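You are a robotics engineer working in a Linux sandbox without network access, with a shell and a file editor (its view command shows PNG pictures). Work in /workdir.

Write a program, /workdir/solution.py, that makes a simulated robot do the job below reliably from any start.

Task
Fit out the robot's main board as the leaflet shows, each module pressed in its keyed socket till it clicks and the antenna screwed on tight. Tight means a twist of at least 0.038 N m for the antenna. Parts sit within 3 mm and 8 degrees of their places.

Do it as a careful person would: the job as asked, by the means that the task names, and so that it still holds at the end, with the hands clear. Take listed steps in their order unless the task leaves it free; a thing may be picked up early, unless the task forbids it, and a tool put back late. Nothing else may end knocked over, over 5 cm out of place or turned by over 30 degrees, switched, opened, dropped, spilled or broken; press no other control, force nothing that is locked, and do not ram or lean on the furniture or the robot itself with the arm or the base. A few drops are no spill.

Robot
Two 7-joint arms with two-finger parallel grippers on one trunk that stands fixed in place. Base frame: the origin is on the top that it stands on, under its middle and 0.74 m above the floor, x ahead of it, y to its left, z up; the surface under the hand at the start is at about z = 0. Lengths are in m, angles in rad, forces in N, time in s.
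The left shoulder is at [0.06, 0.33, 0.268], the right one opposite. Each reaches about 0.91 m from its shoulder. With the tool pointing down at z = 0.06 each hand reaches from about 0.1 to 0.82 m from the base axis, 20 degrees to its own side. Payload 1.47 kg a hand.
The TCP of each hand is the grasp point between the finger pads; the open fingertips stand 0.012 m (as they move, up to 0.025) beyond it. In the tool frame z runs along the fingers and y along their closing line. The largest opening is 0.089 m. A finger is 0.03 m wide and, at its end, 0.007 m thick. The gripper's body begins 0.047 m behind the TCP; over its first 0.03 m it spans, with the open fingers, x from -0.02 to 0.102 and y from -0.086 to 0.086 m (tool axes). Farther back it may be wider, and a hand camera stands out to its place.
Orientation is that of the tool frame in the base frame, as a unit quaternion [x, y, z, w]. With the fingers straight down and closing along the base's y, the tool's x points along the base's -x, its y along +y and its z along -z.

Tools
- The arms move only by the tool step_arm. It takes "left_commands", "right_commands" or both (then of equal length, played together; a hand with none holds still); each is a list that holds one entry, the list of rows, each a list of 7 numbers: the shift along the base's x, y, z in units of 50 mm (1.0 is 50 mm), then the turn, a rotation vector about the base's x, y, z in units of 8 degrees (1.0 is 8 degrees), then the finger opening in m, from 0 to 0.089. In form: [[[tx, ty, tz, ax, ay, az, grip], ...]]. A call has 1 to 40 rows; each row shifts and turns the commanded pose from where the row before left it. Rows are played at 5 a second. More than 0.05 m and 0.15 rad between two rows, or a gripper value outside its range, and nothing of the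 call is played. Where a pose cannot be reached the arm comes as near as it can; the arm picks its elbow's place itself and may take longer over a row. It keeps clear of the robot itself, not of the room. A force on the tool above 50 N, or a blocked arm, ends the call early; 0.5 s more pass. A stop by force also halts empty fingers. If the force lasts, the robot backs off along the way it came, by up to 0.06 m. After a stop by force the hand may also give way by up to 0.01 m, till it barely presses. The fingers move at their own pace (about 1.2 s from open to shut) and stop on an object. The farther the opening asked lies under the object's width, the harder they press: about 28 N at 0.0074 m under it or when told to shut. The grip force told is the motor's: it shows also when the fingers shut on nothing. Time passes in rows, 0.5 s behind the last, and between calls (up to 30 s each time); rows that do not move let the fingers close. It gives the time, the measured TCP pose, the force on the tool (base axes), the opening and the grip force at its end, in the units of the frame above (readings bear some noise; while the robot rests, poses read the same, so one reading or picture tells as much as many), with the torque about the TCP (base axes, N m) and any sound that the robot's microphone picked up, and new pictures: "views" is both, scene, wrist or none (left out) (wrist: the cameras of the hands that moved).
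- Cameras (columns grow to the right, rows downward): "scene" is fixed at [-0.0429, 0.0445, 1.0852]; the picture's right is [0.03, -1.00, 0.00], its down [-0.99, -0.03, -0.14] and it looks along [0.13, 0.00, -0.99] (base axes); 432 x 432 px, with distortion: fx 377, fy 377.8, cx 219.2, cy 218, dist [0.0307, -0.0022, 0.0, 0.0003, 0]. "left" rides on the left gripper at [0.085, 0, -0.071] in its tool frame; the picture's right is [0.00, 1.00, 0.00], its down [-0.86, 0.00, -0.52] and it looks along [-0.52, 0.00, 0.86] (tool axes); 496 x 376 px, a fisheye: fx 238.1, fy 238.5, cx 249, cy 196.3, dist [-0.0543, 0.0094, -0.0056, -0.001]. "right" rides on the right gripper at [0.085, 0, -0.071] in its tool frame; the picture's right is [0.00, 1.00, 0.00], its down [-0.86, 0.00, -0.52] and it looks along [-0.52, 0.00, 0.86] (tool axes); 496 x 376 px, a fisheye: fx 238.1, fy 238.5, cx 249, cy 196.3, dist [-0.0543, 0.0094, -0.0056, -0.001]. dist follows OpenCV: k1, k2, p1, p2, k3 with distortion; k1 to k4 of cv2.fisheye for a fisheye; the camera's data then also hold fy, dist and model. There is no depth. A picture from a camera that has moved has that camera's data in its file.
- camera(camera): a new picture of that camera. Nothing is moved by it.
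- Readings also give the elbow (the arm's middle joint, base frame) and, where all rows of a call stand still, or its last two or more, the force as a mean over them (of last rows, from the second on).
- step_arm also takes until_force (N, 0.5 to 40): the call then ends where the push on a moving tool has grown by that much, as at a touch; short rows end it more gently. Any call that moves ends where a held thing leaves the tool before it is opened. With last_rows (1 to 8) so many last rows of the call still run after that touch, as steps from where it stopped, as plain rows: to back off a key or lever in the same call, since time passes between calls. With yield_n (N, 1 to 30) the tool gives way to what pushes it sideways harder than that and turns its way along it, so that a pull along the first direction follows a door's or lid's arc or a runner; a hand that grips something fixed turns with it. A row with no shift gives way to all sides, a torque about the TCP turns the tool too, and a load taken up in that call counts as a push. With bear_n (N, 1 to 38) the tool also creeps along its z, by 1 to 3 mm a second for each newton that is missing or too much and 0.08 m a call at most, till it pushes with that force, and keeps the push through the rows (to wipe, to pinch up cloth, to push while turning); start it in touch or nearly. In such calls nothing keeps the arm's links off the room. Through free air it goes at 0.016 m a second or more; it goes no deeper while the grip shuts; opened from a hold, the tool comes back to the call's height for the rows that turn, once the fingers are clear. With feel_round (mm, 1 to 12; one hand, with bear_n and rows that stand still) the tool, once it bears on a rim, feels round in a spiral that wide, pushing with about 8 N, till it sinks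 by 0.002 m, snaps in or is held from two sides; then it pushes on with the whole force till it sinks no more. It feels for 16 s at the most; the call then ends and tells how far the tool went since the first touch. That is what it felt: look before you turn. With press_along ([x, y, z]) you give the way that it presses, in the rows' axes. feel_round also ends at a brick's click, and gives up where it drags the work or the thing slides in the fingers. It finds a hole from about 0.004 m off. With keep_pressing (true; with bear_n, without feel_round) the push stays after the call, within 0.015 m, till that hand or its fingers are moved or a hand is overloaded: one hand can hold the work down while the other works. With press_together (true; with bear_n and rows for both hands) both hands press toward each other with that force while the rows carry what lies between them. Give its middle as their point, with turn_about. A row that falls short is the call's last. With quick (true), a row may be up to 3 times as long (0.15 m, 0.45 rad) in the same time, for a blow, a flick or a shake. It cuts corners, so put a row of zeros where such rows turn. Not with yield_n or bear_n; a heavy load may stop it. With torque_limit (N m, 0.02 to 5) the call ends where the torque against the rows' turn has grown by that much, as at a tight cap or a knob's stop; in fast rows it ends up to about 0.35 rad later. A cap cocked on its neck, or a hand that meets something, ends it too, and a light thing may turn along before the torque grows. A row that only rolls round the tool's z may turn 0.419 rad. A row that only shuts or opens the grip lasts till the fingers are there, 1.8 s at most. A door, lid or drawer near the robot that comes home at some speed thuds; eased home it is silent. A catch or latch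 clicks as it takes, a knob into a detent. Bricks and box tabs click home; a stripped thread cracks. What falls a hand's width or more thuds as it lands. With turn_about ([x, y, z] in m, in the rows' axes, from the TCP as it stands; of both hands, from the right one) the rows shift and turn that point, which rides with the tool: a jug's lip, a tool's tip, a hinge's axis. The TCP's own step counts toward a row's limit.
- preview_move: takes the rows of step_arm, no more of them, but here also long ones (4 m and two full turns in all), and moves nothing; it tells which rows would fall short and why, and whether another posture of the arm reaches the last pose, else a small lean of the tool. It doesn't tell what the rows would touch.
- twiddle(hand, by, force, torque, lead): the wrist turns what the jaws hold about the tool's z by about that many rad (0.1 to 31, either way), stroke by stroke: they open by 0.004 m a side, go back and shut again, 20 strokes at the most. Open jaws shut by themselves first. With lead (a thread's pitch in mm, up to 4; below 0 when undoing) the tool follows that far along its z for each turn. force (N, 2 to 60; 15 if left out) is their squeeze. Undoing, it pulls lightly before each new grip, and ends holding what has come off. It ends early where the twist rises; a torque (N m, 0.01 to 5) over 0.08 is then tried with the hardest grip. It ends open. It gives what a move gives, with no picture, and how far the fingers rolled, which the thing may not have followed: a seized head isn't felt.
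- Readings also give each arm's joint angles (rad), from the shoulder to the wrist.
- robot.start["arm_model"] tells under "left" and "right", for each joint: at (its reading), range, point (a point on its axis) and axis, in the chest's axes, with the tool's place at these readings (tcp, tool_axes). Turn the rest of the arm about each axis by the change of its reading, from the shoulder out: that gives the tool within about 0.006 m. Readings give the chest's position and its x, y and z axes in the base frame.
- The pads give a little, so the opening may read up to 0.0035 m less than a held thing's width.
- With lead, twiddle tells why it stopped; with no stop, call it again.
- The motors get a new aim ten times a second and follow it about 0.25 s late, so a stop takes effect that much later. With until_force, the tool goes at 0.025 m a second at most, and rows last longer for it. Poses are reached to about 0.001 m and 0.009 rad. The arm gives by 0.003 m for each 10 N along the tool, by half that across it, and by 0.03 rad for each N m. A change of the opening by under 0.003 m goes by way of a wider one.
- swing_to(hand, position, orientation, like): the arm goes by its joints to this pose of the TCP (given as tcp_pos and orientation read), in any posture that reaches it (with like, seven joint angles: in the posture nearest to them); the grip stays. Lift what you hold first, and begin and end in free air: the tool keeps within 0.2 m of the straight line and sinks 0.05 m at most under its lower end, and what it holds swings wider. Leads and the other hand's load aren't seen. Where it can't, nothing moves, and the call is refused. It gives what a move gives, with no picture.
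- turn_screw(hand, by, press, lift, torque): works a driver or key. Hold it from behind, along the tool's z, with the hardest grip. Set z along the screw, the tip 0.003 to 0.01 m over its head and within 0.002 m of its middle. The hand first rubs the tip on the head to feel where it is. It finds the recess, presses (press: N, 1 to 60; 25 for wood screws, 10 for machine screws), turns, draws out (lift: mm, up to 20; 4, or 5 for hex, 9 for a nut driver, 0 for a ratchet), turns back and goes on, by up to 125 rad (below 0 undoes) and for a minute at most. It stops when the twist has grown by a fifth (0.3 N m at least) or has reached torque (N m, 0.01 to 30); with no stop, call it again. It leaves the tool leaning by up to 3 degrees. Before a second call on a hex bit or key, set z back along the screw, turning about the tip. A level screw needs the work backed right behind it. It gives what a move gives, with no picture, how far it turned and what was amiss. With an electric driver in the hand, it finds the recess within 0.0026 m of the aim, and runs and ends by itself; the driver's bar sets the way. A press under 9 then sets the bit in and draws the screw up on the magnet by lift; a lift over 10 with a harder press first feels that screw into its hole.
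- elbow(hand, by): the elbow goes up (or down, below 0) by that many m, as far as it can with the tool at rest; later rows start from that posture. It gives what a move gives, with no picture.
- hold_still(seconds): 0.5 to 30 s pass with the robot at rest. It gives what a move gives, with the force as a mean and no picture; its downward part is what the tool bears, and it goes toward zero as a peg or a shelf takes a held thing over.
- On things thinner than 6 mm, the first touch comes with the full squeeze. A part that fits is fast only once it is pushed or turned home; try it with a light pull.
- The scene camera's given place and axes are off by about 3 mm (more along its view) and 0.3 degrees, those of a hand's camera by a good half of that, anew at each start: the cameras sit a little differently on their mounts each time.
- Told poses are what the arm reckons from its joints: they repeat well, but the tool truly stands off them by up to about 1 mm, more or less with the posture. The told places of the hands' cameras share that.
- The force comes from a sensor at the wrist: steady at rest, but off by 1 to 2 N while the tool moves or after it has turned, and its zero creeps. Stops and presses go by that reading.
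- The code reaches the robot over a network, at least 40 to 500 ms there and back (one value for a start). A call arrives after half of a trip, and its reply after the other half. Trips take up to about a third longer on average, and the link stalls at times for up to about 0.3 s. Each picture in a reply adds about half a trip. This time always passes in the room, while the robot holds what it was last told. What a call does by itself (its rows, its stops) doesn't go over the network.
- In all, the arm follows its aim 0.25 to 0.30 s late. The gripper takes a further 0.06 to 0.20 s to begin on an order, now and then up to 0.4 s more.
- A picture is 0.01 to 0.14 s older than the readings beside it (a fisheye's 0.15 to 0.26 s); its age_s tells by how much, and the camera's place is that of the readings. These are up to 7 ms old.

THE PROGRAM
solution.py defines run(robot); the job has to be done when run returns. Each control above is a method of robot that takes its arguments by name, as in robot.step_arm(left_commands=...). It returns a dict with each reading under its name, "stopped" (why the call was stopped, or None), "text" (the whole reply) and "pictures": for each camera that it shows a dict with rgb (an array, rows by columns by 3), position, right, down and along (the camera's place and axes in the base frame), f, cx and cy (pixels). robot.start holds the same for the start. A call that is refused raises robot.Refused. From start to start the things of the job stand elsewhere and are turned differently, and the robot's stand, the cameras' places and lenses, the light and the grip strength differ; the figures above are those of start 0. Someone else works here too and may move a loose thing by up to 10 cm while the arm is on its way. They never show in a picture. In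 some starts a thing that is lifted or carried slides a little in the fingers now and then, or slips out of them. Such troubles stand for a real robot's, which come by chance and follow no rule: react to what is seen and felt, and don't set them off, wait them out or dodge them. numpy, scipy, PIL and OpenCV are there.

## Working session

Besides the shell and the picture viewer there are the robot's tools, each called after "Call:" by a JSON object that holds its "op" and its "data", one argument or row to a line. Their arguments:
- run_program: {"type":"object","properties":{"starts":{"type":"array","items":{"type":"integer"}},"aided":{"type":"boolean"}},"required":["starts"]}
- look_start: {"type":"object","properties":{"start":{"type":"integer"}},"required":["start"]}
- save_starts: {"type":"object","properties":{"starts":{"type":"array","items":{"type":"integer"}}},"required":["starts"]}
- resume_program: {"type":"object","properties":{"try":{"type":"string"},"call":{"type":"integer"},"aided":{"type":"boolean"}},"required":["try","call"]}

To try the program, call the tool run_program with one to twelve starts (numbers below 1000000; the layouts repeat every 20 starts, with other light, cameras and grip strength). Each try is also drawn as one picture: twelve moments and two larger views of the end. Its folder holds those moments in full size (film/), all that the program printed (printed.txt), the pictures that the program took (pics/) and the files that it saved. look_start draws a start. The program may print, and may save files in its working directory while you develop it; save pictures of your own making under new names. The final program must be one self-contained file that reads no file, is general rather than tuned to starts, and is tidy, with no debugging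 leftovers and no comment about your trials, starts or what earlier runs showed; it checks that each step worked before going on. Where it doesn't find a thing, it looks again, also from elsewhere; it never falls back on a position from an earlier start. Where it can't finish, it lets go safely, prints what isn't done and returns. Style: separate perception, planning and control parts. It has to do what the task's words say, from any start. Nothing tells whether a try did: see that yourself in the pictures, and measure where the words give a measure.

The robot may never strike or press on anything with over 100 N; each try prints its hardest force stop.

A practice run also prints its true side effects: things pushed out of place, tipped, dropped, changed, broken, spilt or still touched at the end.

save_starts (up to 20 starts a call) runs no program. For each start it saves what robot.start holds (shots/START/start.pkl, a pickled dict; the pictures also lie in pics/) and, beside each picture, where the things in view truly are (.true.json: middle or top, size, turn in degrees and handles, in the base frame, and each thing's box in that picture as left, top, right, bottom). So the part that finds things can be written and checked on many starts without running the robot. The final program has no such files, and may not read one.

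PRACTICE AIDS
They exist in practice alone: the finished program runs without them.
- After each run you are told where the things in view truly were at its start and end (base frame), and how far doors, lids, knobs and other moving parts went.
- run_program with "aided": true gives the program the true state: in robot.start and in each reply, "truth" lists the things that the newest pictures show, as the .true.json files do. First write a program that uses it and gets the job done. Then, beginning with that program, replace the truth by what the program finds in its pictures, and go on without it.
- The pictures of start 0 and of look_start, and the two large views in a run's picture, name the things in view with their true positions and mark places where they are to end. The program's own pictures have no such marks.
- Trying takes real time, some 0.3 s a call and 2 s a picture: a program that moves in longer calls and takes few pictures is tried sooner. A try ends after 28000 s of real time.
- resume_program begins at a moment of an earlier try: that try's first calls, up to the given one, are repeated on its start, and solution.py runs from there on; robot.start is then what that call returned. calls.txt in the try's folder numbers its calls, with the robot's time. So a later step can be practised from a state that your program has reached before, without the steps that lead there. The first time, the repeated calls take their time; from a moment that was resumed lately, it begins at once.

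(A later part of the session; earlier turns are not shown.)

```bash
cd /workdir; wc -l src/*.py; ls; ls runs | tail -20
```

```text
    20 src/00_head.py
   181 src/10_geometry.py
   420 src/20_models.py
    92 src/25_world.py
    46 src/28_colours.py
   153 src/30_camera.py
   174 src/32_fitting.py
   165 src/34_finding.py
    86 src/36_tracking.py
   254 src/50_motion_planning.py
   295 src/55_grasp_planning.py
   175 src/70_arm.py
   119 src/75_rig.py
   134 src/78_scout.py
   200 src/80_handler.py
   163 src/90_job.py
  2677 total
__pycache__
build.py
camlib.py
clean.py
collect.py
core.py
devlib.py
devlib2.py
devtruth.py
devwrap.py
ds.py
e0.py
e1.py
e2.py
e3.py
e4.py
ed.py
f1.pkl
f2.pkl
fitall.py
fitall.sh
held0.pkl
held1.pkl
mem.log
mont.py
o1.txt
o2.txt
pic.py
pics
probe.npy
probe2.pkl
probe3.pkl
reg.py
reg.sh
resume.txt
runs
samples.py
samples0.pkl
scanviews.py
shots
solution.py
src
start0
t.py
t1.py
t10.py
t11.py
t12.py
t13.py
t14.py
t15.py
t16.py
t17.py
t18.py
t19.py
t2.py
t20.py
t21.py
t22.py
t3.py
t4.py
t5.py
t6.py
t7.py
t8.py
t9.py
t_ik.py
tex.py
tr.sh
train.py
v
w0.pkl
w1.pkl
w2.pkl
w3.pkl
w4.pkl
w5.pkl
w6.pkl
w7.pkl
031_start2
032_start2
033_start1
033_start10
033_start11
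033_start13
033_start16
033_start2
033_start4
033_start7
034_start13
035_start13
036_start10
036_start13
036_start14
036_start16
036_start17
036_start2
036_start3
036_start8
```

```bash
cd /workdir; cat src/00_head.py src/10_geometry.py src/20_models.py src/25_world.py
```

```text
"""Fit out the main board: twelve modules pressed into their sockets, then the antenna screwed on.

The file has five parts: geometry, models (what the things look like), perception (where they
are), planning (how to get at them) and control (doing it, and checking that it is done).
Lengths are in metres and angles in radians, except in the model tables, which are in mm.
"""
import copy
import functools
import heapq
import itertools
import math
import re
from dataclasses import dataclass, field

import cv2
import numpy as np
from scipy import ndimage
from scipy.spatial import ConvexHull

cv2.setNumThreads(1)
# ======================================================================================
# Geometry
# ======================================================================================

MM = 1e-3
DEG = math.pi / 180
X, Y, Z = np.eye(3)
POINTING_DOWN = np.diag([-1.0, 1.0, -1.0])


def norm(v):
    return math.sqrt(v @ v)


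def unit(v):
    v = np.asarray(v, float)
    return v / (np.linalg.norm(v, axis=-1, keepdims=True) + 1e-12)


def wrap(angle):
    return (angle + math.pi) % (2 * math.pi) - math.pi


def rotation(vector):
    return cv2.Rodrigues(np.asarray(vector, float))[0]


def rotation_vector(R):
    sine = np.array([R[2, 1] - R[1, 2], R[0, 2] - R[2, 0], R[1, 0] - R[0, 1]]) / 2
    angle = math.atan2(norm(sine), (np.trace(R) - 1) / 2)
    if angle > 3.0:
        return cv2.Rodrigues(R)[0].ravel()
    return unit(sine) * angle


def swing(a, b):
    """The shortest turn, as a rotation vector, that takes direction a to direction b."""
    axis = np.cross(a, b)
    if norm(axis) < 1e-9:
        return np.zeros(3) if a @ b > 0 else unit(np.cross(a, X if abs(a[0]) < 0.9 else Y)) * math.pi
    return unit(axis) * math.atan2(norm(axis), a @ b)


def angle_between(a, b):
    return math.acos(np.clip(unit(a) @ unit(b), -1, 1))


class Pose:
    """A rigid motion. Call it on points; chain poses with @."""

    def __init__(self, R=None, p=(0, 0, 0)):
        self.R = np.eye(3) if R is None else np.asarray(R, float)
        self.p = np.asarray(p, float)

    @staticmethod
    def flat(x, y, yaw, z=0.0):
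        return Pose(rotation(Z * yaw), (x, y, z))

    @staticmethod
    def from_reading(position, quaternion):
        q = unit(quaternion)
        return Pose(rotation(unit(q[:3]) * 2 * math.atan2(norm(q[:3]), q[3])), position)

    def __call__(self, points):
        return np.asarray(points) @ self.R.T + self.p

    def __matmul__(self, other):
        return Pose(self.R @ other.R, self(other.p))

    @property
    def inverse(self):
        return Pose(self.R.T, -self.p @ self.R)

    @property
    def yaw(self):
        return math.atan2(self.R[1, 0] - self.R[0, 1], self.R[0, 0] + self.R[1, 1])

    @property
    def quaternion(self):
        vector = rotation_vector(self.R)
        return np.r_[unit(vector) * math.sin(norm(vector) / 2), math.cos(norm(vector) / 2)]

    def shifted(self, shift):
        return Pose(self.R, self.p + shift)

    def turned(self, vector, about):
        R = rotation(vector)
        return Pose(R @ self.R, about + R @ (self.p - about))

    def angle_to(self, other):
        return norm(rotation_vector(other.R @ self.R.T))


def tool_rotation(yaw, lean=(0, 0, 0)):
    """The tool turned by yaw about the vertical, then leant by a level rotation vector."""
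    return rotation(lean) @ rotation(Z * yaw) @ POINTING_DOWN


def yaw_and_lean(R):
    lean = swing(-Z, R[:, 2])
    return Pose(rotation(-lean) @ R @ POINTING_DOWN).yaw, lean


class Block:
    """An obstacle: a box whose edges along its z are rounded, up to a full cylinder."""

    def __init__(self, pose, half, rounding=0.0):
        self.pose, self.half, self.rounding = pose, np.asarray(half, float), rounding

    @staticmethod
    def between(low, high, rounding=0.0):
        low, high = np.array(low) * MM, np.array(high) * MM
        return Block(Pose(p=(low + high) / 2), (high - low) / 2, rounding * MM)

    @staticmethod
    def rod(a, b, radius):
        a, b = np.asarray(a, float), np.asarray(b, float)
        pose = Pose(rotation(swing(Z, unit(b - a))), (a + b) / 2)
        return Block(pose, (radius, radius, norm(b - a) / 2), radius)

    def placed(self, pose):
        return Block(pose @ self.pose, self.half, self.rounding)


class Obstacles:
    """Many blocks, stacked so that distances to all of them come at once."""

    def __init__(self, blocks):
        self.blocks = list(blocks)
        self.R = np.array([block.pose.R for block in self.blocks])
        self.p = np.array([block.pose.p for block in self.blocks])[:, None]
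        self.half = np.array([block.half for block in self.blocks])[:, None]
        self.rounding = np.array([block.rounding for block in self.blocks])[:, None]

    def distances(self, points, which=slice(None)):
        """Signed distances, by block and point."""
        over = np.abs((np.reshape(points, (-1, 3)) - self.p[which]) @ self.R[which]) - self.half[which]
        rounding = self.rounding[which]
        x, y, z = over[..., 0] + rounding, over[..., 1] + rounding, over[..., 2]
        side = np.hypot(np.maximum(x, 0), np.maximum(y, 0)) + np.minimum(np.maximum(x, y), 0) - rounding
        return np.hypot(np.maximum(side, 0), np.maximum(z, 0)) + np.minimum(np.maximum(side, z), 0)


class Body:
    """A moving body in collision checks: groups of small spheres, each (centres, radius)."""

    def __init__(self, groups):
        self.groups = [(np.reshape(points, (-1, 3)), radius) for points, radius in groups]
        self.middles = np.array([points.mean(axis=0) for points, _ in self.groups])
        self.reaches = np.array([np.linalg.norm(points - middle, axis=1).max() + radius
                                 for (points, radius), middle in zip(self.groups, self.middles)])

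    @staticmethod
    def box(low, high, spacing, radius=0.0):
        """Spheres on the surface of a box given in mm."""
        low, high = np.array(low, float) + radius, np.array(high, float) - radius
        axes = [np.linspace(a, b, math.ceil(abs(b - a) / spacing) + 1) for a, b in zip(low, high)]
        points = np.array(list(itertools.product(*axes)))
        outer = (np.isclose(points, low) | np.isclose(points, high)).any(axis=1)
        return Body([(points[outer] * MM, radius * MM)])

    def __add__(self, other):
        return Body(self.groups + other.groups)

    def placed(self, pose):
        return Body([(pose(points), radius) for points, radius in self.groups])

    def clearance(self, obstacles, pose=Pose(), enough=0.05, hopeless=-np.inf):
        """The smallest gap to any obstacle, capped at `enough`. Gives up once it is under `hopeless`."""
        bounds = obstacles.distances(pose(self.middles)) - self.reaches
        gap = enough
        for group in np.argsort(bounds.min(axis=0)):
            near = np.flatnonzero(bounds[:, group] < gap)
            if not len(near) or gap < hopeless:
                break
            points, radius = self.groups[group]
            gap = min(gap, float(obstacles.distances(pose(points), near).min()) - radius)
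        return gap

    def clears(self, obstacles, pose, gap):
        return self.clearance(obstacles, pose, gap, gap) >= gap
# ======================================================================================
# Models: the shapes of the modules, the bench, the leaflet and the hand
# ======================================================================================

(MAT, WOOD, FOAM, BOARD, PAPER, WHITE, BLACK, GREEN, LIME, ORANGE, PURPLE, RED, BLUE, METAL, FINS,
 GOLD, LABEL, PRINT, FINGER, UNKNOWN) = range(20)


def rectangle(width, length, cut=0.0, at=(0, 0)):
    """A counter-clockwise outline; `cut` takes off the (+x, +y) corner, which is the key."""
    x, y = width / 2, length / 2
    corner = [(x, y - cut), (x - cut, y)] if cut else [(x, y)]
    return np.array([(-x, -y), (x, -y), *corner, (-x, y)]) + at


def disc(radius, sides=24, at=(0, 0), arc=None):
    angles = np.linspace(*arc, sides) if arc else np.arange(sides) * 2 * math.pi / sides
    return radius * np.c_[np.cos(angles), np.sin(angles)] + at


def grown(outline, by):
    """The outline with every side moved outward by the same distance."""
    along = unit(np.roll(outline, -1, axis=0) - outline)
    out = np.c_[along[:, 1], -along[:, 0]]
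    before = np.roll(out, 1, axis=0)
    return outline + by * (out + before) / (1 + (out * before).sum(axis=1, keepdims=True))


class Prism:
    """A convex outline drawn out from z = low to high (mm), with the colour of its faces."""

    def __init__(self, outline, low, high, colour, top=None, pose=None):
        outline, count = np.array(outline, float), len(outline)
        self.corners = (pose or Pose())(np.vstack([np.c_[outline, [z] * count] for z in (low, high)]) * MM)
        ring = list(range(count))
        self.faces = [[i, (i + 1) % count, (i + 1) % count + count, i + count] for i in ring]
        self.faces += [ring[::-1], [i + count for i in ring]]
        self.colours = np.array([colour] * (count + 1) + [colour if top is None else top])
        a, b, c = (self.corners[[face[i] for face in self.faces]] for i in range(3))
        self.normals = unit(np.cross(b - a, c - b) / MM ** 2)
        self.offsets = (self.normals * a).sum(axis=1)
        self.middle = self.corners.mean(axis=0)
        self.reach = np.linalg.norm(self.corners - self.middle, axis=1).max()
        self.edges = [(i, (i + 1) % count, i, count) for i in ring]
        self.edges += [(i + count, (i + 1) % count + count, i, count + 1) for i in ring]
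        self.edges += [(i, i + count, i, (i - 1) % count) for i in ring]

    def shifted(self, shift):
        moved = copy.copy(self)
        moved.corners, moved.middle = self.corners + shift, self.middle + shift
        moved.offsets = self.offsets + self.normals @ shift
        return moved

    def holds(self, points):
        return (points @ self.normals.T < self.offsets).all(axis=1)

    def cast(self, origin, rays):
        """For each ray the distance at which it enters (inf if it misses) and the face there."""
        slopes = rays @ self.normals.T
        slopes[slopes == 0] = 1e-12
        reached = (self.offsets - self.normals @ origin) / slopes
        entering = np.where(slopes < 0, reached, -np.inf)
        face = entering.argmax(axis=1)
        depth = entering[np.arange(len(rays)), face]
        hit = (depth > 0) & (depth < np.where(slopes > 0, reached, np.inf).min(axis=1))
        return np.where(hit, depth, np.inf), face


def rays_near(origin, rays, middle, reach):
    """The indices of the rays that pass through a sphere."""
    way = middle - origin
    if norm(way) <= reach:
        return np.arange(len(rays))
    return np.flatnonzero(rays @ way > math.sqrt(way @ way - reach ** 2))


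def spread_directions(count):
    z = 1 - (2 * np.arange(count) + 1) / count
    angles = np.arange(count) * math.pi * (3 - math.sqrt(5))
    return np.c_[np.sqrt(1 - z * z) * np.cos(angles), np.sqrt(1 - z * z) * np.sin(angles), z]


OUTLOOKS = spread_directions(160)


class Shape:
    """A rigid thing made of prisms."""

    def __init__(self, prisms):
        self.prisms = prisms
        self.corners = np.vstack([prism.corners for prism in prisms])
        self.middle = (self.corners.min(axis=0) + self.corners.max(axis=0)) / 2
        self.reach = np.linalg.norm(self.corners - self.middle, axis=1).max()

    def cast(self, origin, rays):
        """Depth, colour and face normal where each ray first meets the shape."""
        depth, colour, normal = np.full(len(rays), np.inf), np.full(len(rays), UNKNOWN), np.zeros((len(rays), 3))
        near = rays_near(origin, rays, self.middle, self.reach)
        near_rays = rays[near]
        for prism in self.prisms if len(near) else ():
            chosen = rays_near(origin, near_rays, prism.middle, prism.reach)
            if len(chosen):
                found, face = prism.cast(origin, near_rays[chosen])
                first = found < depth[near[chosen]]
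                chosen, face = near[chosen[first]], face[first]
                depth[chosen], colour[chosen], normal[chosen] = found[first], prism.colours[face], prism.normals[face]
        return depth, colour, normal

    def edges(self):
        """Both ends of every edge, and the normals of the two faces that meet in it."""
        return np.array([(p.corners[a], p.corners[b], p.normals[f], p.normals[g])
                         for p in self.prisms for a, b, f, g in p.edges])

    @functools.lru_cache(maxsize=None)
    def skin(self, spacing):
        """Points spread evenly on the outside: places, normals, colours and the area of each."""
        found = []
        for prism in self.prisms:
            for face, normal, colour in zip(prism.faces, prism.normals, prism.colours):
                corners = prism.corners[face]
                axes = np.array([unit(corners[1] - corners[0]), unit(np.cross(normal, corners[1] - corners[0]))])
                flat = (corners - corners[0]) @ axes.T
                low, size = flat.min(axis=0), np.ptp(flat, axis=0)
                counts = np.maximum(1, np.round(size / spacing)).astype(int)
                cells = (np.indices(counts).reshape(2, -1).T + 0.5) / counts
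                points = corners[0] + (low + cells * size) @ axes
                keep = prism.holds(points - 0.01 * MM * normal)
                for other in self.prisms:
                    keep &= ~other.holds(points + 0.1 * MM * normal)
                found += [(*point, *normal, colour, np.prod(size / counts)) for point in points[keep]]
        found = np.array(found)
        return found[:, :3], found[:, 3:6], found[:, 6].astype(int), found[:, 7]

    @functools.lru_cache(maxsize=None)
    def exposure(self, spacing):
        """For each of the OUTLOOKS, which skin points the shape itself does not hide."""
        points = self.skin(spacing)[0]
        eyes = self.middle + OUTLOOKS * 6 * self.reach
        return np.array([self.cast(eye, unit(points - eye))[0] > np.linalg.norm(points - eye, axis=1) - 0.2 * MM
                         for eye in eyes])


def shape_of(blocks):
    """Blocks as something to see, of no known colour."""
    return Shape([Prism(disc(b.half[0] / MM * 1.03, 12) if b.rounding else rectangle(*2 * b.half[:2] / MM),
                        -b.half[2] / MM, b.half[2] / MM, UNKNOWN, pose=b.pose) for b in blocks])


def socket_walls(plug, at, low, high):
    inner, outer = grown(plug, 0.3) + at, grown(plug, 2.8) + at
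    return [Prism([inner[i - 1], outer[i - 1], outer[i], inner[i]], low, high, WHITE) for i in range(len(plug))]


@dataclass(eq=False)
class Grip:
    """A box (mm) in the thing's frame, turned by `turn`, that the pads can squeeze along `axis`."""
    axis: int
    low: tuple
    high: tuple
    turn: float = 0.0
    seats: bool = True

    @property
    def width(self):
        return (self.high[self.axis] - self.low[self.axis]) * MM
< truncated lines 368-427 >
            foot = self.centre_of_mass - (normal @ self.centre_of_mass + offset) * normal
            supported = (hull.equations[:, :3] @ foot + hull.equations[:, 3] < 1e-6).all()
            if supported and all(angle_between(normal, down) > 4 * DEG for down in downs):
                downs.append(normal)
        return downs

    def rests_firmly(self, down):
        """Whether it falls back to that rest when tipped by some degrees."""
        def height(tip):
            return ((self.hull - self.centre_of_mass) @ rotation(tip) @ down).max()

        return all(height(axis * 10 * DEG) > height(axis * 9 * DEG) for axis in unit(np.cross(down, OUTLOOKS[::7])))

    def resting(self, down, x, y, yaw):
        """Its pose on the mat with that direction down and its middle over (x, y)."""
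        R = rotation(Z * yaw) @ rotation(swing(down, -Z))
        middle = R @ self.shape.middle
        return Pose(R, (x - middle[0], y - middle[1], -(self.hull @ R[2]).min()))


def quarter_turns(axis, height=0.0):
    return tuple(Pose().turned(axis * angle * DEG, Z * height * MM) for angle in (90, 180, 270))


PLUG_LENGTH = 6 * MM
GYRO_PLUG = rectangle(8, 16, 4)
LONG_PLUG, SHORT_PLUG = rectangle(4, 36), rectangle(4, 24)
RELAY_PLUG = rectangle(16, 12, 5)
FUSE_PLUG = rectangle(24, 2.2)
CAPACITOR_PLUG = rectangle(14, 14, 5)
DRIVER_PLUG = rectangle(6, 30, 3)
RADIO_PLUG = rectangle(14, 18, 5)

GYRO = Kind(
    'gyro module',
    Shape([Prism(GYRO_PLUG, 0, 6, BLACK), Prism(rectangle(16, 22, 3.5), 6, 14, WHITE),
           Prism(rectangle(16, 22, 3.5), 14, 15.6, PURPLE), Prism(rectangle(5, 5, at=(0, -2)), 15.6, 16.2, BLACK)]),
    blocks=[Block.between((-8, -11, 0), (8, 11, 16.2))],
    grips=[Grip(0, (-8, -11, 6), (8, 7.5, 15.6)), Grip(1, (-8, -11, 6), (4.5, 11, 15.6)),
           Grip(2, (-4, -8, 0), (4, 8, 16), seats=False)],
    seats=[(0, 4, 27)], marks=(PURPLE, WHITE))

PROCESSOR = Kind(
    'processor board',
    Shape([Prism(LONG_PLUG + (-18, 0), 0, 6, BLACK), Prism(SHORT_PLUG + (18, 0), 0, 6, BLACK),
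           Prism(rectangle(8, 40, at=(-18, 0)), 6, 18, BLACK), Prism(rectangle(8, 28, at=(18, 0)), 6, 18, BLACK),
           Prism(rectangle(46, 60), 18, 20, RED), *socket_walls(RADIO_PLUG, (0, 8), 20, 26),
           Prism(rectangle(12, 12, at=(-6, -19)), 20, 21.5, BLACK),
           Prism(rectangle(8, 5, at=(12, -27)), 20, 23, METAL)]),
    blocks=[Block.between((-23, -30, 18), (23, 30, 26)), Block.between((-22, -20, 0), (22, 20, 18))],
    grips=[Grip(0, (-23, -30, 18), (23, 30, 20)), Grip(1, (-23, -30, 18), (23, 30, 20))],
    seats=[(0, 4, 27)], marks=(RED,))

RELAY = Kind(
    'relay',
    Shape([Prism(RELAY_PLUG, 0, 6, BLACK), Prism(rectangle(22, 18, 4), 6, 28, ORANGE),
           Prism(rectangle(6.2, 4.6, at=(-4.7, -2.1)), 27, 28.1, PRINT),
           Prism([(3.2, -4.4), (4.6, -4.4), (6.2, 0.2), (1.6, 0.2)], 27, 28.1, PRINT)]),
    blocks=[Block.between((-11, -9, 0), (11, 9, 28))],
    grips=[Grip(0, (-11, -9, 6), (11, 5, 28)), Grip(1, (-11, -9, 6), (7, 9, 28)),
           Grip(2, (-8, -6, 0), (8, 6, 28), seats=False)],
    seats=[(36, -58, 27)], marks=(ORANGE,), lookalikes=quarter_turns(Z) + quarter_turns(Y, 17))

FUSE = Kind(
    'fuse',
    Shape([Prism(rectangle(8.5, 2.2, at=(x, 0)), 0, 6, METAL) for x in (-7.75, 7.75)]
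          + [Prism(rectangle(3, 3, at=(x, 0)), 27, 28.1, METAL) for x in (-9, 9)]
          + [Prism(rectangle(7, 2.2), 2, 6, LIME), Prism(rectangle(29, 8), 6, 28, LIME)]),
    blocks=[Block.between((-14.5, -4, 0), (14.5, 4, 28))],
    grips=[Grip(1, (-14.5, -4, 6), (14.5, 4, 28)), Grip(0, (-14.5, -4, 6), (14.5, 4, 28), seats=False)],
    seats=[(0, -60, 27), (-36, -60, 27)], marks=(LIME,), stands=False,
    twins=(Pose(), Pose.flat(0, 0, math.pi)), lookalikes=quarter_turns(Y, 17))

CAPACITOR = Kind(
    'capacitor',
    Shape([Prism(CAPACITOR_PLUG, 0, 6, BLACK), Prism(rectangle(24, 24, 5), 6, 9, BLACK),
           Prism(disc(11.3), 9, 45.8, BLUE), Prism(disc(9), 45.8, 46, METAL),
           Prism(disc(11.5, 4, arc=(25 * DEG, 65 * DEG)), 15, 44, WHITE)]),
    blocks=[Block.between((-12, -12, 0), (12, 12, 9)), Block.between((-11.5, -11.5, 9), (11.5, 11.5, 46), 11.5)],
    grips=[Grip(0, (-11.3, -1, 9), (11.3, 1, 46), turn=angle * DEG) for angle in range(0, 180, 15)],
    seats=[(-24, 64, 27), (24, 64, 27)], marks=(BLUE,), lookalikes=quarter_turns(Z))

DRIVER = Kind(
    'driver card',
    Shape([Prism(DRIVER_PLUG, 0, 6, BLACK), Prism(rectangle(11, 40), 6, 10.5, WHITE),
           Prism(rectangle(1.6, 40, at=(-4.2, 0)), 10.5, 41.6, GREEN),
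           Prism(rectangle(8.9, 37.4, at=(1.05, 0)), 12, 41.5, FINS)]
          + [Prism(rectangle(1, 6, at=(-5.5, y)), z - 2.5, z + 2.5, BLACK) for y in (-12, 0, 12) for z in (21, 33)]),
    blocks=[Block.between((-6, -20, 0), (5.5, 20, 41.6))],
    grips=[Grip(0, (-5.7, -19, 12), (5.5, 19, 41.5)), Grip(1, (-5, -20, 12), (5.5, 20, 41.5), seats=False)],
    seats=[(x, y, 27) for x in (-64, 64) for y in (25, -25)], marks=(GREEN, FINS),
    lookalikes=quarter_turns(X, 24))

RADIO = Kind(
    'radio module',
    Shape([Prism(RADIO_PLUG, 0, 6, BLACK), Prism(rectangle(22, 28, 4), 6, 9, GREEN),
           Prism(rectangle(21.4, 27.4, 4), 9, 18, METAL), Prism(disc(3.1, 12), 18, 26, GOLD),
           Prism(rectangle(17, 5.4, at=(0, -9.3)), 17, 18.1, LABEL)]),
    blocks=[Block.between((-11, -14, 0), (11, 14, 18)), Block.between((-3.5, -3.5, 18), (3.5, 3.5, 26), 3.5)],
    grips=[Grip(0, (-11, -14, 6), (11, 10, 18)), Grip(1, (-11, -14, 6), (7, 14, 18))],
    seats=[(0, 12, 47)], marks=(METAL, GREEN, GOLD, LABEL))

ANTENNA = Kind(
    'antenna',
    Shape([Prism(disc(6.5, 16), 0, 14, BLACK), Prism(disc(4.3, 12), 14, 35, BLACK),
           Prism(disc(3.7, 12), 35, 55, BLACK)]),
    blocks=[Block.between((-6.5, -6.5, 0), (6.5, 6.5, 55), 6.5)],
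    grips=[Grip(0, (-6.5, -1, 0), (6.5, 1, 14), turn=angle * DEG) for angle in range(0, 180, 30)],
    seats=[(0, 12, 67)], marks=(BLACK,),
    twins=tuple(Pose.flat(0, 0, angle * DEG) for angle in range(0, 360, 30)), lookalikes=())

# The leaflet's order of work.
STEPS = (GYRO, PROCESSOR, RELAY, FUSE, CAPACITOR, DRIVER, RADIO, ANTENNA)

# The bench is the main board on its base plate with a tray on either side. Its frame has the
# origin on the mat under the board's middle, y toward the capacitor sockets.
ANTENNA_PIN = np.array([299, -28, 11]) * MM
SOCKETS = ([(LONG_PLUG, (-18, 4)), (SHORT_PLUG, (18, 4))]
           + [(plug, seat[:2]) for plug, kind in ((GYRO_PLUG, GYRO), (RELAY_PLUG, RELAY), (FUSE_PLUG, FUSE),
                                                  (CAPACITOR_PLUG, CAPACITOR), (DRIVER_PLUG, DRIVER))
              for seat in kind.seats])
MAIN_PLATES = [Prism(rectangle(200, 200), 0, 8, WOOD), Prism(disc(90, 36, arc=(-60 * DEG, 240 * DEG)), 24, 26, BOARD)]
PLATES = Shape(MAIN_PLATES + [Prism(rectangle(200, 160, at=(x, 0)), 0, 4, WOOD) for x in (-235, 235)]
               + [Prism(rectangle(176, 136, at=(x, 0)), 4, 10, FOAM) for x in (-235, 235)])
SOCKET_RIMS = Shape([wall for plug, at in SOCKETS for wall in socket_walls(plug, at, 26, 33)]
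                    + [Prism(grown(plug, 0.3) + at, 26, 27, BLACK) for plug, at in SOCKETS])
BENCH = Shape(PLATES.prisms + SOCKET_RIMS.prisms)
BENCH_BLOCKS = ([Block.between((-100, -100, -10), (100, 100, 8)), Block.between((-90, -90, 0), (90, 90, 27), 90)]
                + [Block.between((x - 100, -80, -10), (x + 100, 80, 4)) for x in (-235, 235)]
                + [Block.between((x - 88, -68, -10), (x + 88, 68, 10)) for x in (-235, 235)]
                + [Block.between((*(plug.min(axis=0) + at - 3), 20), (*(plug.max(axis=0) + at + 3), 33))
                   for plug, at in SOCKETS])

# The leaflet leans back on a stand. Its origin is the middle of its foot edge, y points behind it.
LEAFLET_HEIGHT = 0.27
LEAFLET_SLOPE = Pose(rotation(X * 59.5 * DEG), (0, 0, 0.006))
LEAFLET = Shape([Prism([(0, 0), (193, 0), (151, 262), (0, 6)], -210, 210, PAPER, pose=Pose(np.array([Y, Z, X]).T))])
LEAFLET_ON_MAT = Shape(LEAFLET.prisms + [Prism(rectangle(660, 60, at=(0, -38)), -1, 0, MAT)]
                       + [Prism(rectangle(115, 140, at=(x, 66)), -1, 0, MAT) for x in (-272, 272)])
LEAFLET_BLOCK = Block.between((-215, -15, -200), (215, 305, 5)).placed(LEAFLET_SLOPE)

# The table top and the robot's own fixed parts: the camera pole and the feet of the two arms.
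TABLE_BLOCK = Block.between((-2000, -2000, -100), (2000, 2000, 0))
POLE_BLOCKS = [Block.between((-52, -52, 0), (52, 52, 60), 52), Block.between((-36, -36, 0), (36, 36, 100), 36),
               Block.between((-115, -32, 80), (82, 32, 135)), Block.between((-20, -20, 0), (20, 20, 1000), 20)]
ARM_COLUMN = Block.between((-53, -53, 0), (53, 53, 330), 53)
ARM_FOOT_BLOCKS = [ARM_COLUMN, Block.between((-66, -66, 0), (66, 66, 14), 66), Block.between((-92, -35, 0), (0, 35, 65))]

# The hand, in the tool frame.
WIDEST_OPENING = 0.089
PAD_HALF_WIDTH = 15 * MM
PAD_LENGTH = 34 * MM
CAMERA_TILT = 31.15 * DEG
CAMERA_MOUNT = Pose(rotation(-Y * CAMERA_TILT) @ rotation(Z * 90 * DEG), (0.085, 0, -0.071))
PALM = (Body.box((-22, -55, -110), (32, 55, -46), 14, 9)
        + Body.box((-40, -50, -152), (40, 50, -100), 20, 14)
        + Body.box((-59, -22, -120), (-25, 22, -80), 14, 8)
        + Body.box((-20, -15, -15), (20, 15, 15), 9, 6).placed(Pose(rotation(-Y * CAMERA_TILT), (0.0905, 0, -0.082)))
        + Body([([(x * MM, 0, (x / 2 - 135) * MM) for x in range(30, 90, 12)], 14 * MM),
                ([(0, 0, -z * MM) for z in range(165, 280, 22)], 50 * MM)]))


def fingertip(opening):
    """How far beyond the TCP the fingertips stand: the fingers swing on an arc."""
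    return -0.0299 + math.sqrt(0.055 ** 2 - (opening / 2 - 0.009) ** 2)


@functools.lru_cache(maxsize=None)
def hand_body_mm(opening):
    gap, tip = opening / 2, fingertip(opening * MM) / MM
    finger = (Body.box((-15, gap, tip - 12), (15, gap + 7, tip), 4)
              + Body.box((-15, gap, tip - 38), (15, gap + 7, tip - 12), 6)
              + Body.box((-9, gap + 4, tip - 40), (9, gap + 14, tip - 11), 6, 2)
              + Body.box((-16, gap + 2, tip - 54), (16, gap + 24, tip - 36), 8, 5)
              + Body.box((-13, gap + 14, tip - 68), (13, gap + 36, tip - 48), 8, 5)
              + Body.box((-11, gap + 30, tip - 95), (11, min(gap + 52, 88), tip - 62), 10, 6))
    return finger + finger.placed(Pose(rotation(Z * math.pi))) + PALM


def hand_body(opening):
    return hand_body_mm(round(opening / MM))


@functools.lru_cache(maxsize=None)
def finger_shapes(opening, margin=0):
    """The two finger plates as the camera sees them, and a cover for the rest of the hand."""
    gap, tip = opening / 2 / MM + 0.65, fingertip(opening) / MM - 1.1
    plates, cover = [], [Prism(rectangle(58, 118, at=(4, 0)), -110, -45, UNKNOWN)]
    for side in (1, -1):
        plates.append(Prism(grown(rectangle(30, 7, at=(0, side * (gap + 3.5))), margin), tip - 37, tip + margin, FINGER))
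        cover += [Prism(rectangle(width, far - near, at=(0, side * (gap + (near + far) / 2))), tip - back, tip - front,
                        UNKNOWN) for width, near, far, front, back in
                  ((22, 5, 15, 9, 40), (34, 0, 28, 33, 60), (30, -4, 42, 46, 70), (26, 0, 56, 58, 95))]
    return Shape(plates), Shape(cover)
@dataclass(eq=False)
class Part:
    """One thing to fit, and what is known of it. `views` are those taken since it last moved."""
    kind: Kind
    pose: Pose
    views: list = field(default_factory=list)
    doubt: float = 2 * MM
    lead: float = 0.0
    seat: int | None = None
    suspect: bool = False
    false_alarms: int = 0
    failures: int = 0

    @property
    def middle(self):
        return self.pose(self.kind.shape.middle)

    @property
    def blocks(self):
        blocks = [block.placed(self.pose) for block in self.kind.blocks]
        return [Block(b.pose, b.half + self.doubt, b.rounding + self.doubt) for b in blocks]


@dataclass(eq=False)
class World:
    """All that has been found so far."""
    arms: list
    table: Shape | None = None
    bench: Pose | None = None
    leaflet: Pose | None = None
    parts: list = field(default_factory=list)
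    hazards: list = field(default_factory=list)

    def seat_pose(self, kind, seat):
        return self.bench @ Pose(p=np.array(kind.seats[seat]) * MM)

    def free_seats(self, kind):
        taken = {part.seat for part in self.parts if part.kind is kind}
        return [seat for seat in range(len(kind.seats)) if seat not in taken]

    def missing(self):
        """The kinds of which not all have been found."""
        return [kind for kind in STEPS if sum(part.kind is kind for part in self.parts) < len(kind.seats)]

    def loose(self, kind=None):
        return [part for part in self.parts if part.seat is None and kind in (None, part.kind)]

    def seated(self):
        return [part for part in self.parts if part.seat is not None]

    def robot_blocks(self):
        return POLE_BLOCKS + [block.placed(Pose(p=arm.foot)) for arm in self.arms for block in ARM_FOOT_BLOCKS]

    def shoulders(self):
        return Obstacles(ARM_COLUMN.placed(Pose(p=arm.foot)) for arm in self.arms)

    def robot_shape(self):
        return shape_of(self.robot_blocks())

    def things(self, without=()):
        """Everything known that a camera may see, as (shape, pose) pairs."""
        fixed = [(self.table, Pose()), (self.robot_shape, Pose()), (BENCH, self.bench), (LEAFLET, self.leaflet)]
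        parts = [(part.kind.shape, part.pose) for part in self.parts if part not in without]
        return [(shape, pose) for shape, pose in fixed + parts if shape and pose and shape not in without]

    def supports(self):
        """What a loose part may rest on."""
        return [TABLE_BLOCK] + [block.placed(self.bench) for block in BENCH_BLOCKS if self.bench]

    def height_at(self, spot):
        """The height of the mat or the bench at a spot."""
        supports = Obstacles(self.supports())
        above = np.c_[np.tile(spot[:2], (len(supports.p), 1)), supports.p[:, 0, 2]]
        return (supports.p + supports.half)[np.diag(supports.distances(above)) < 0, 0, 2].max()

    def part_blocks(self, without=()):
        return [block for part in self.parts if part not in without for block in part.blocks]

    def furniture(self):
        """The robot's fixed parts and the leaflet. Till that is found, the hands keep above its height."""
        return self.robot_blocks() + [LEAFLET_BLOCK.placed(self.leaflet) if self.leaflet
                                      else TABLE_BLOCK.placed(Pose(p=Z * LEAFLET_HEIGHT))]

    def blocks(self, without=()):
        """Everything known that stands in a hand's way."""
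        return self.supports() + self.furniture() + self.hazards + self.part_blocks(without)

    def obstacles(self, arm, without=()):
        """What an arm has to keep clear of, once the other one has gone aside."""
        return Obstacles(self.blocks(without) + self.arms[arm is self.arms[0]].parked_blocks)
```

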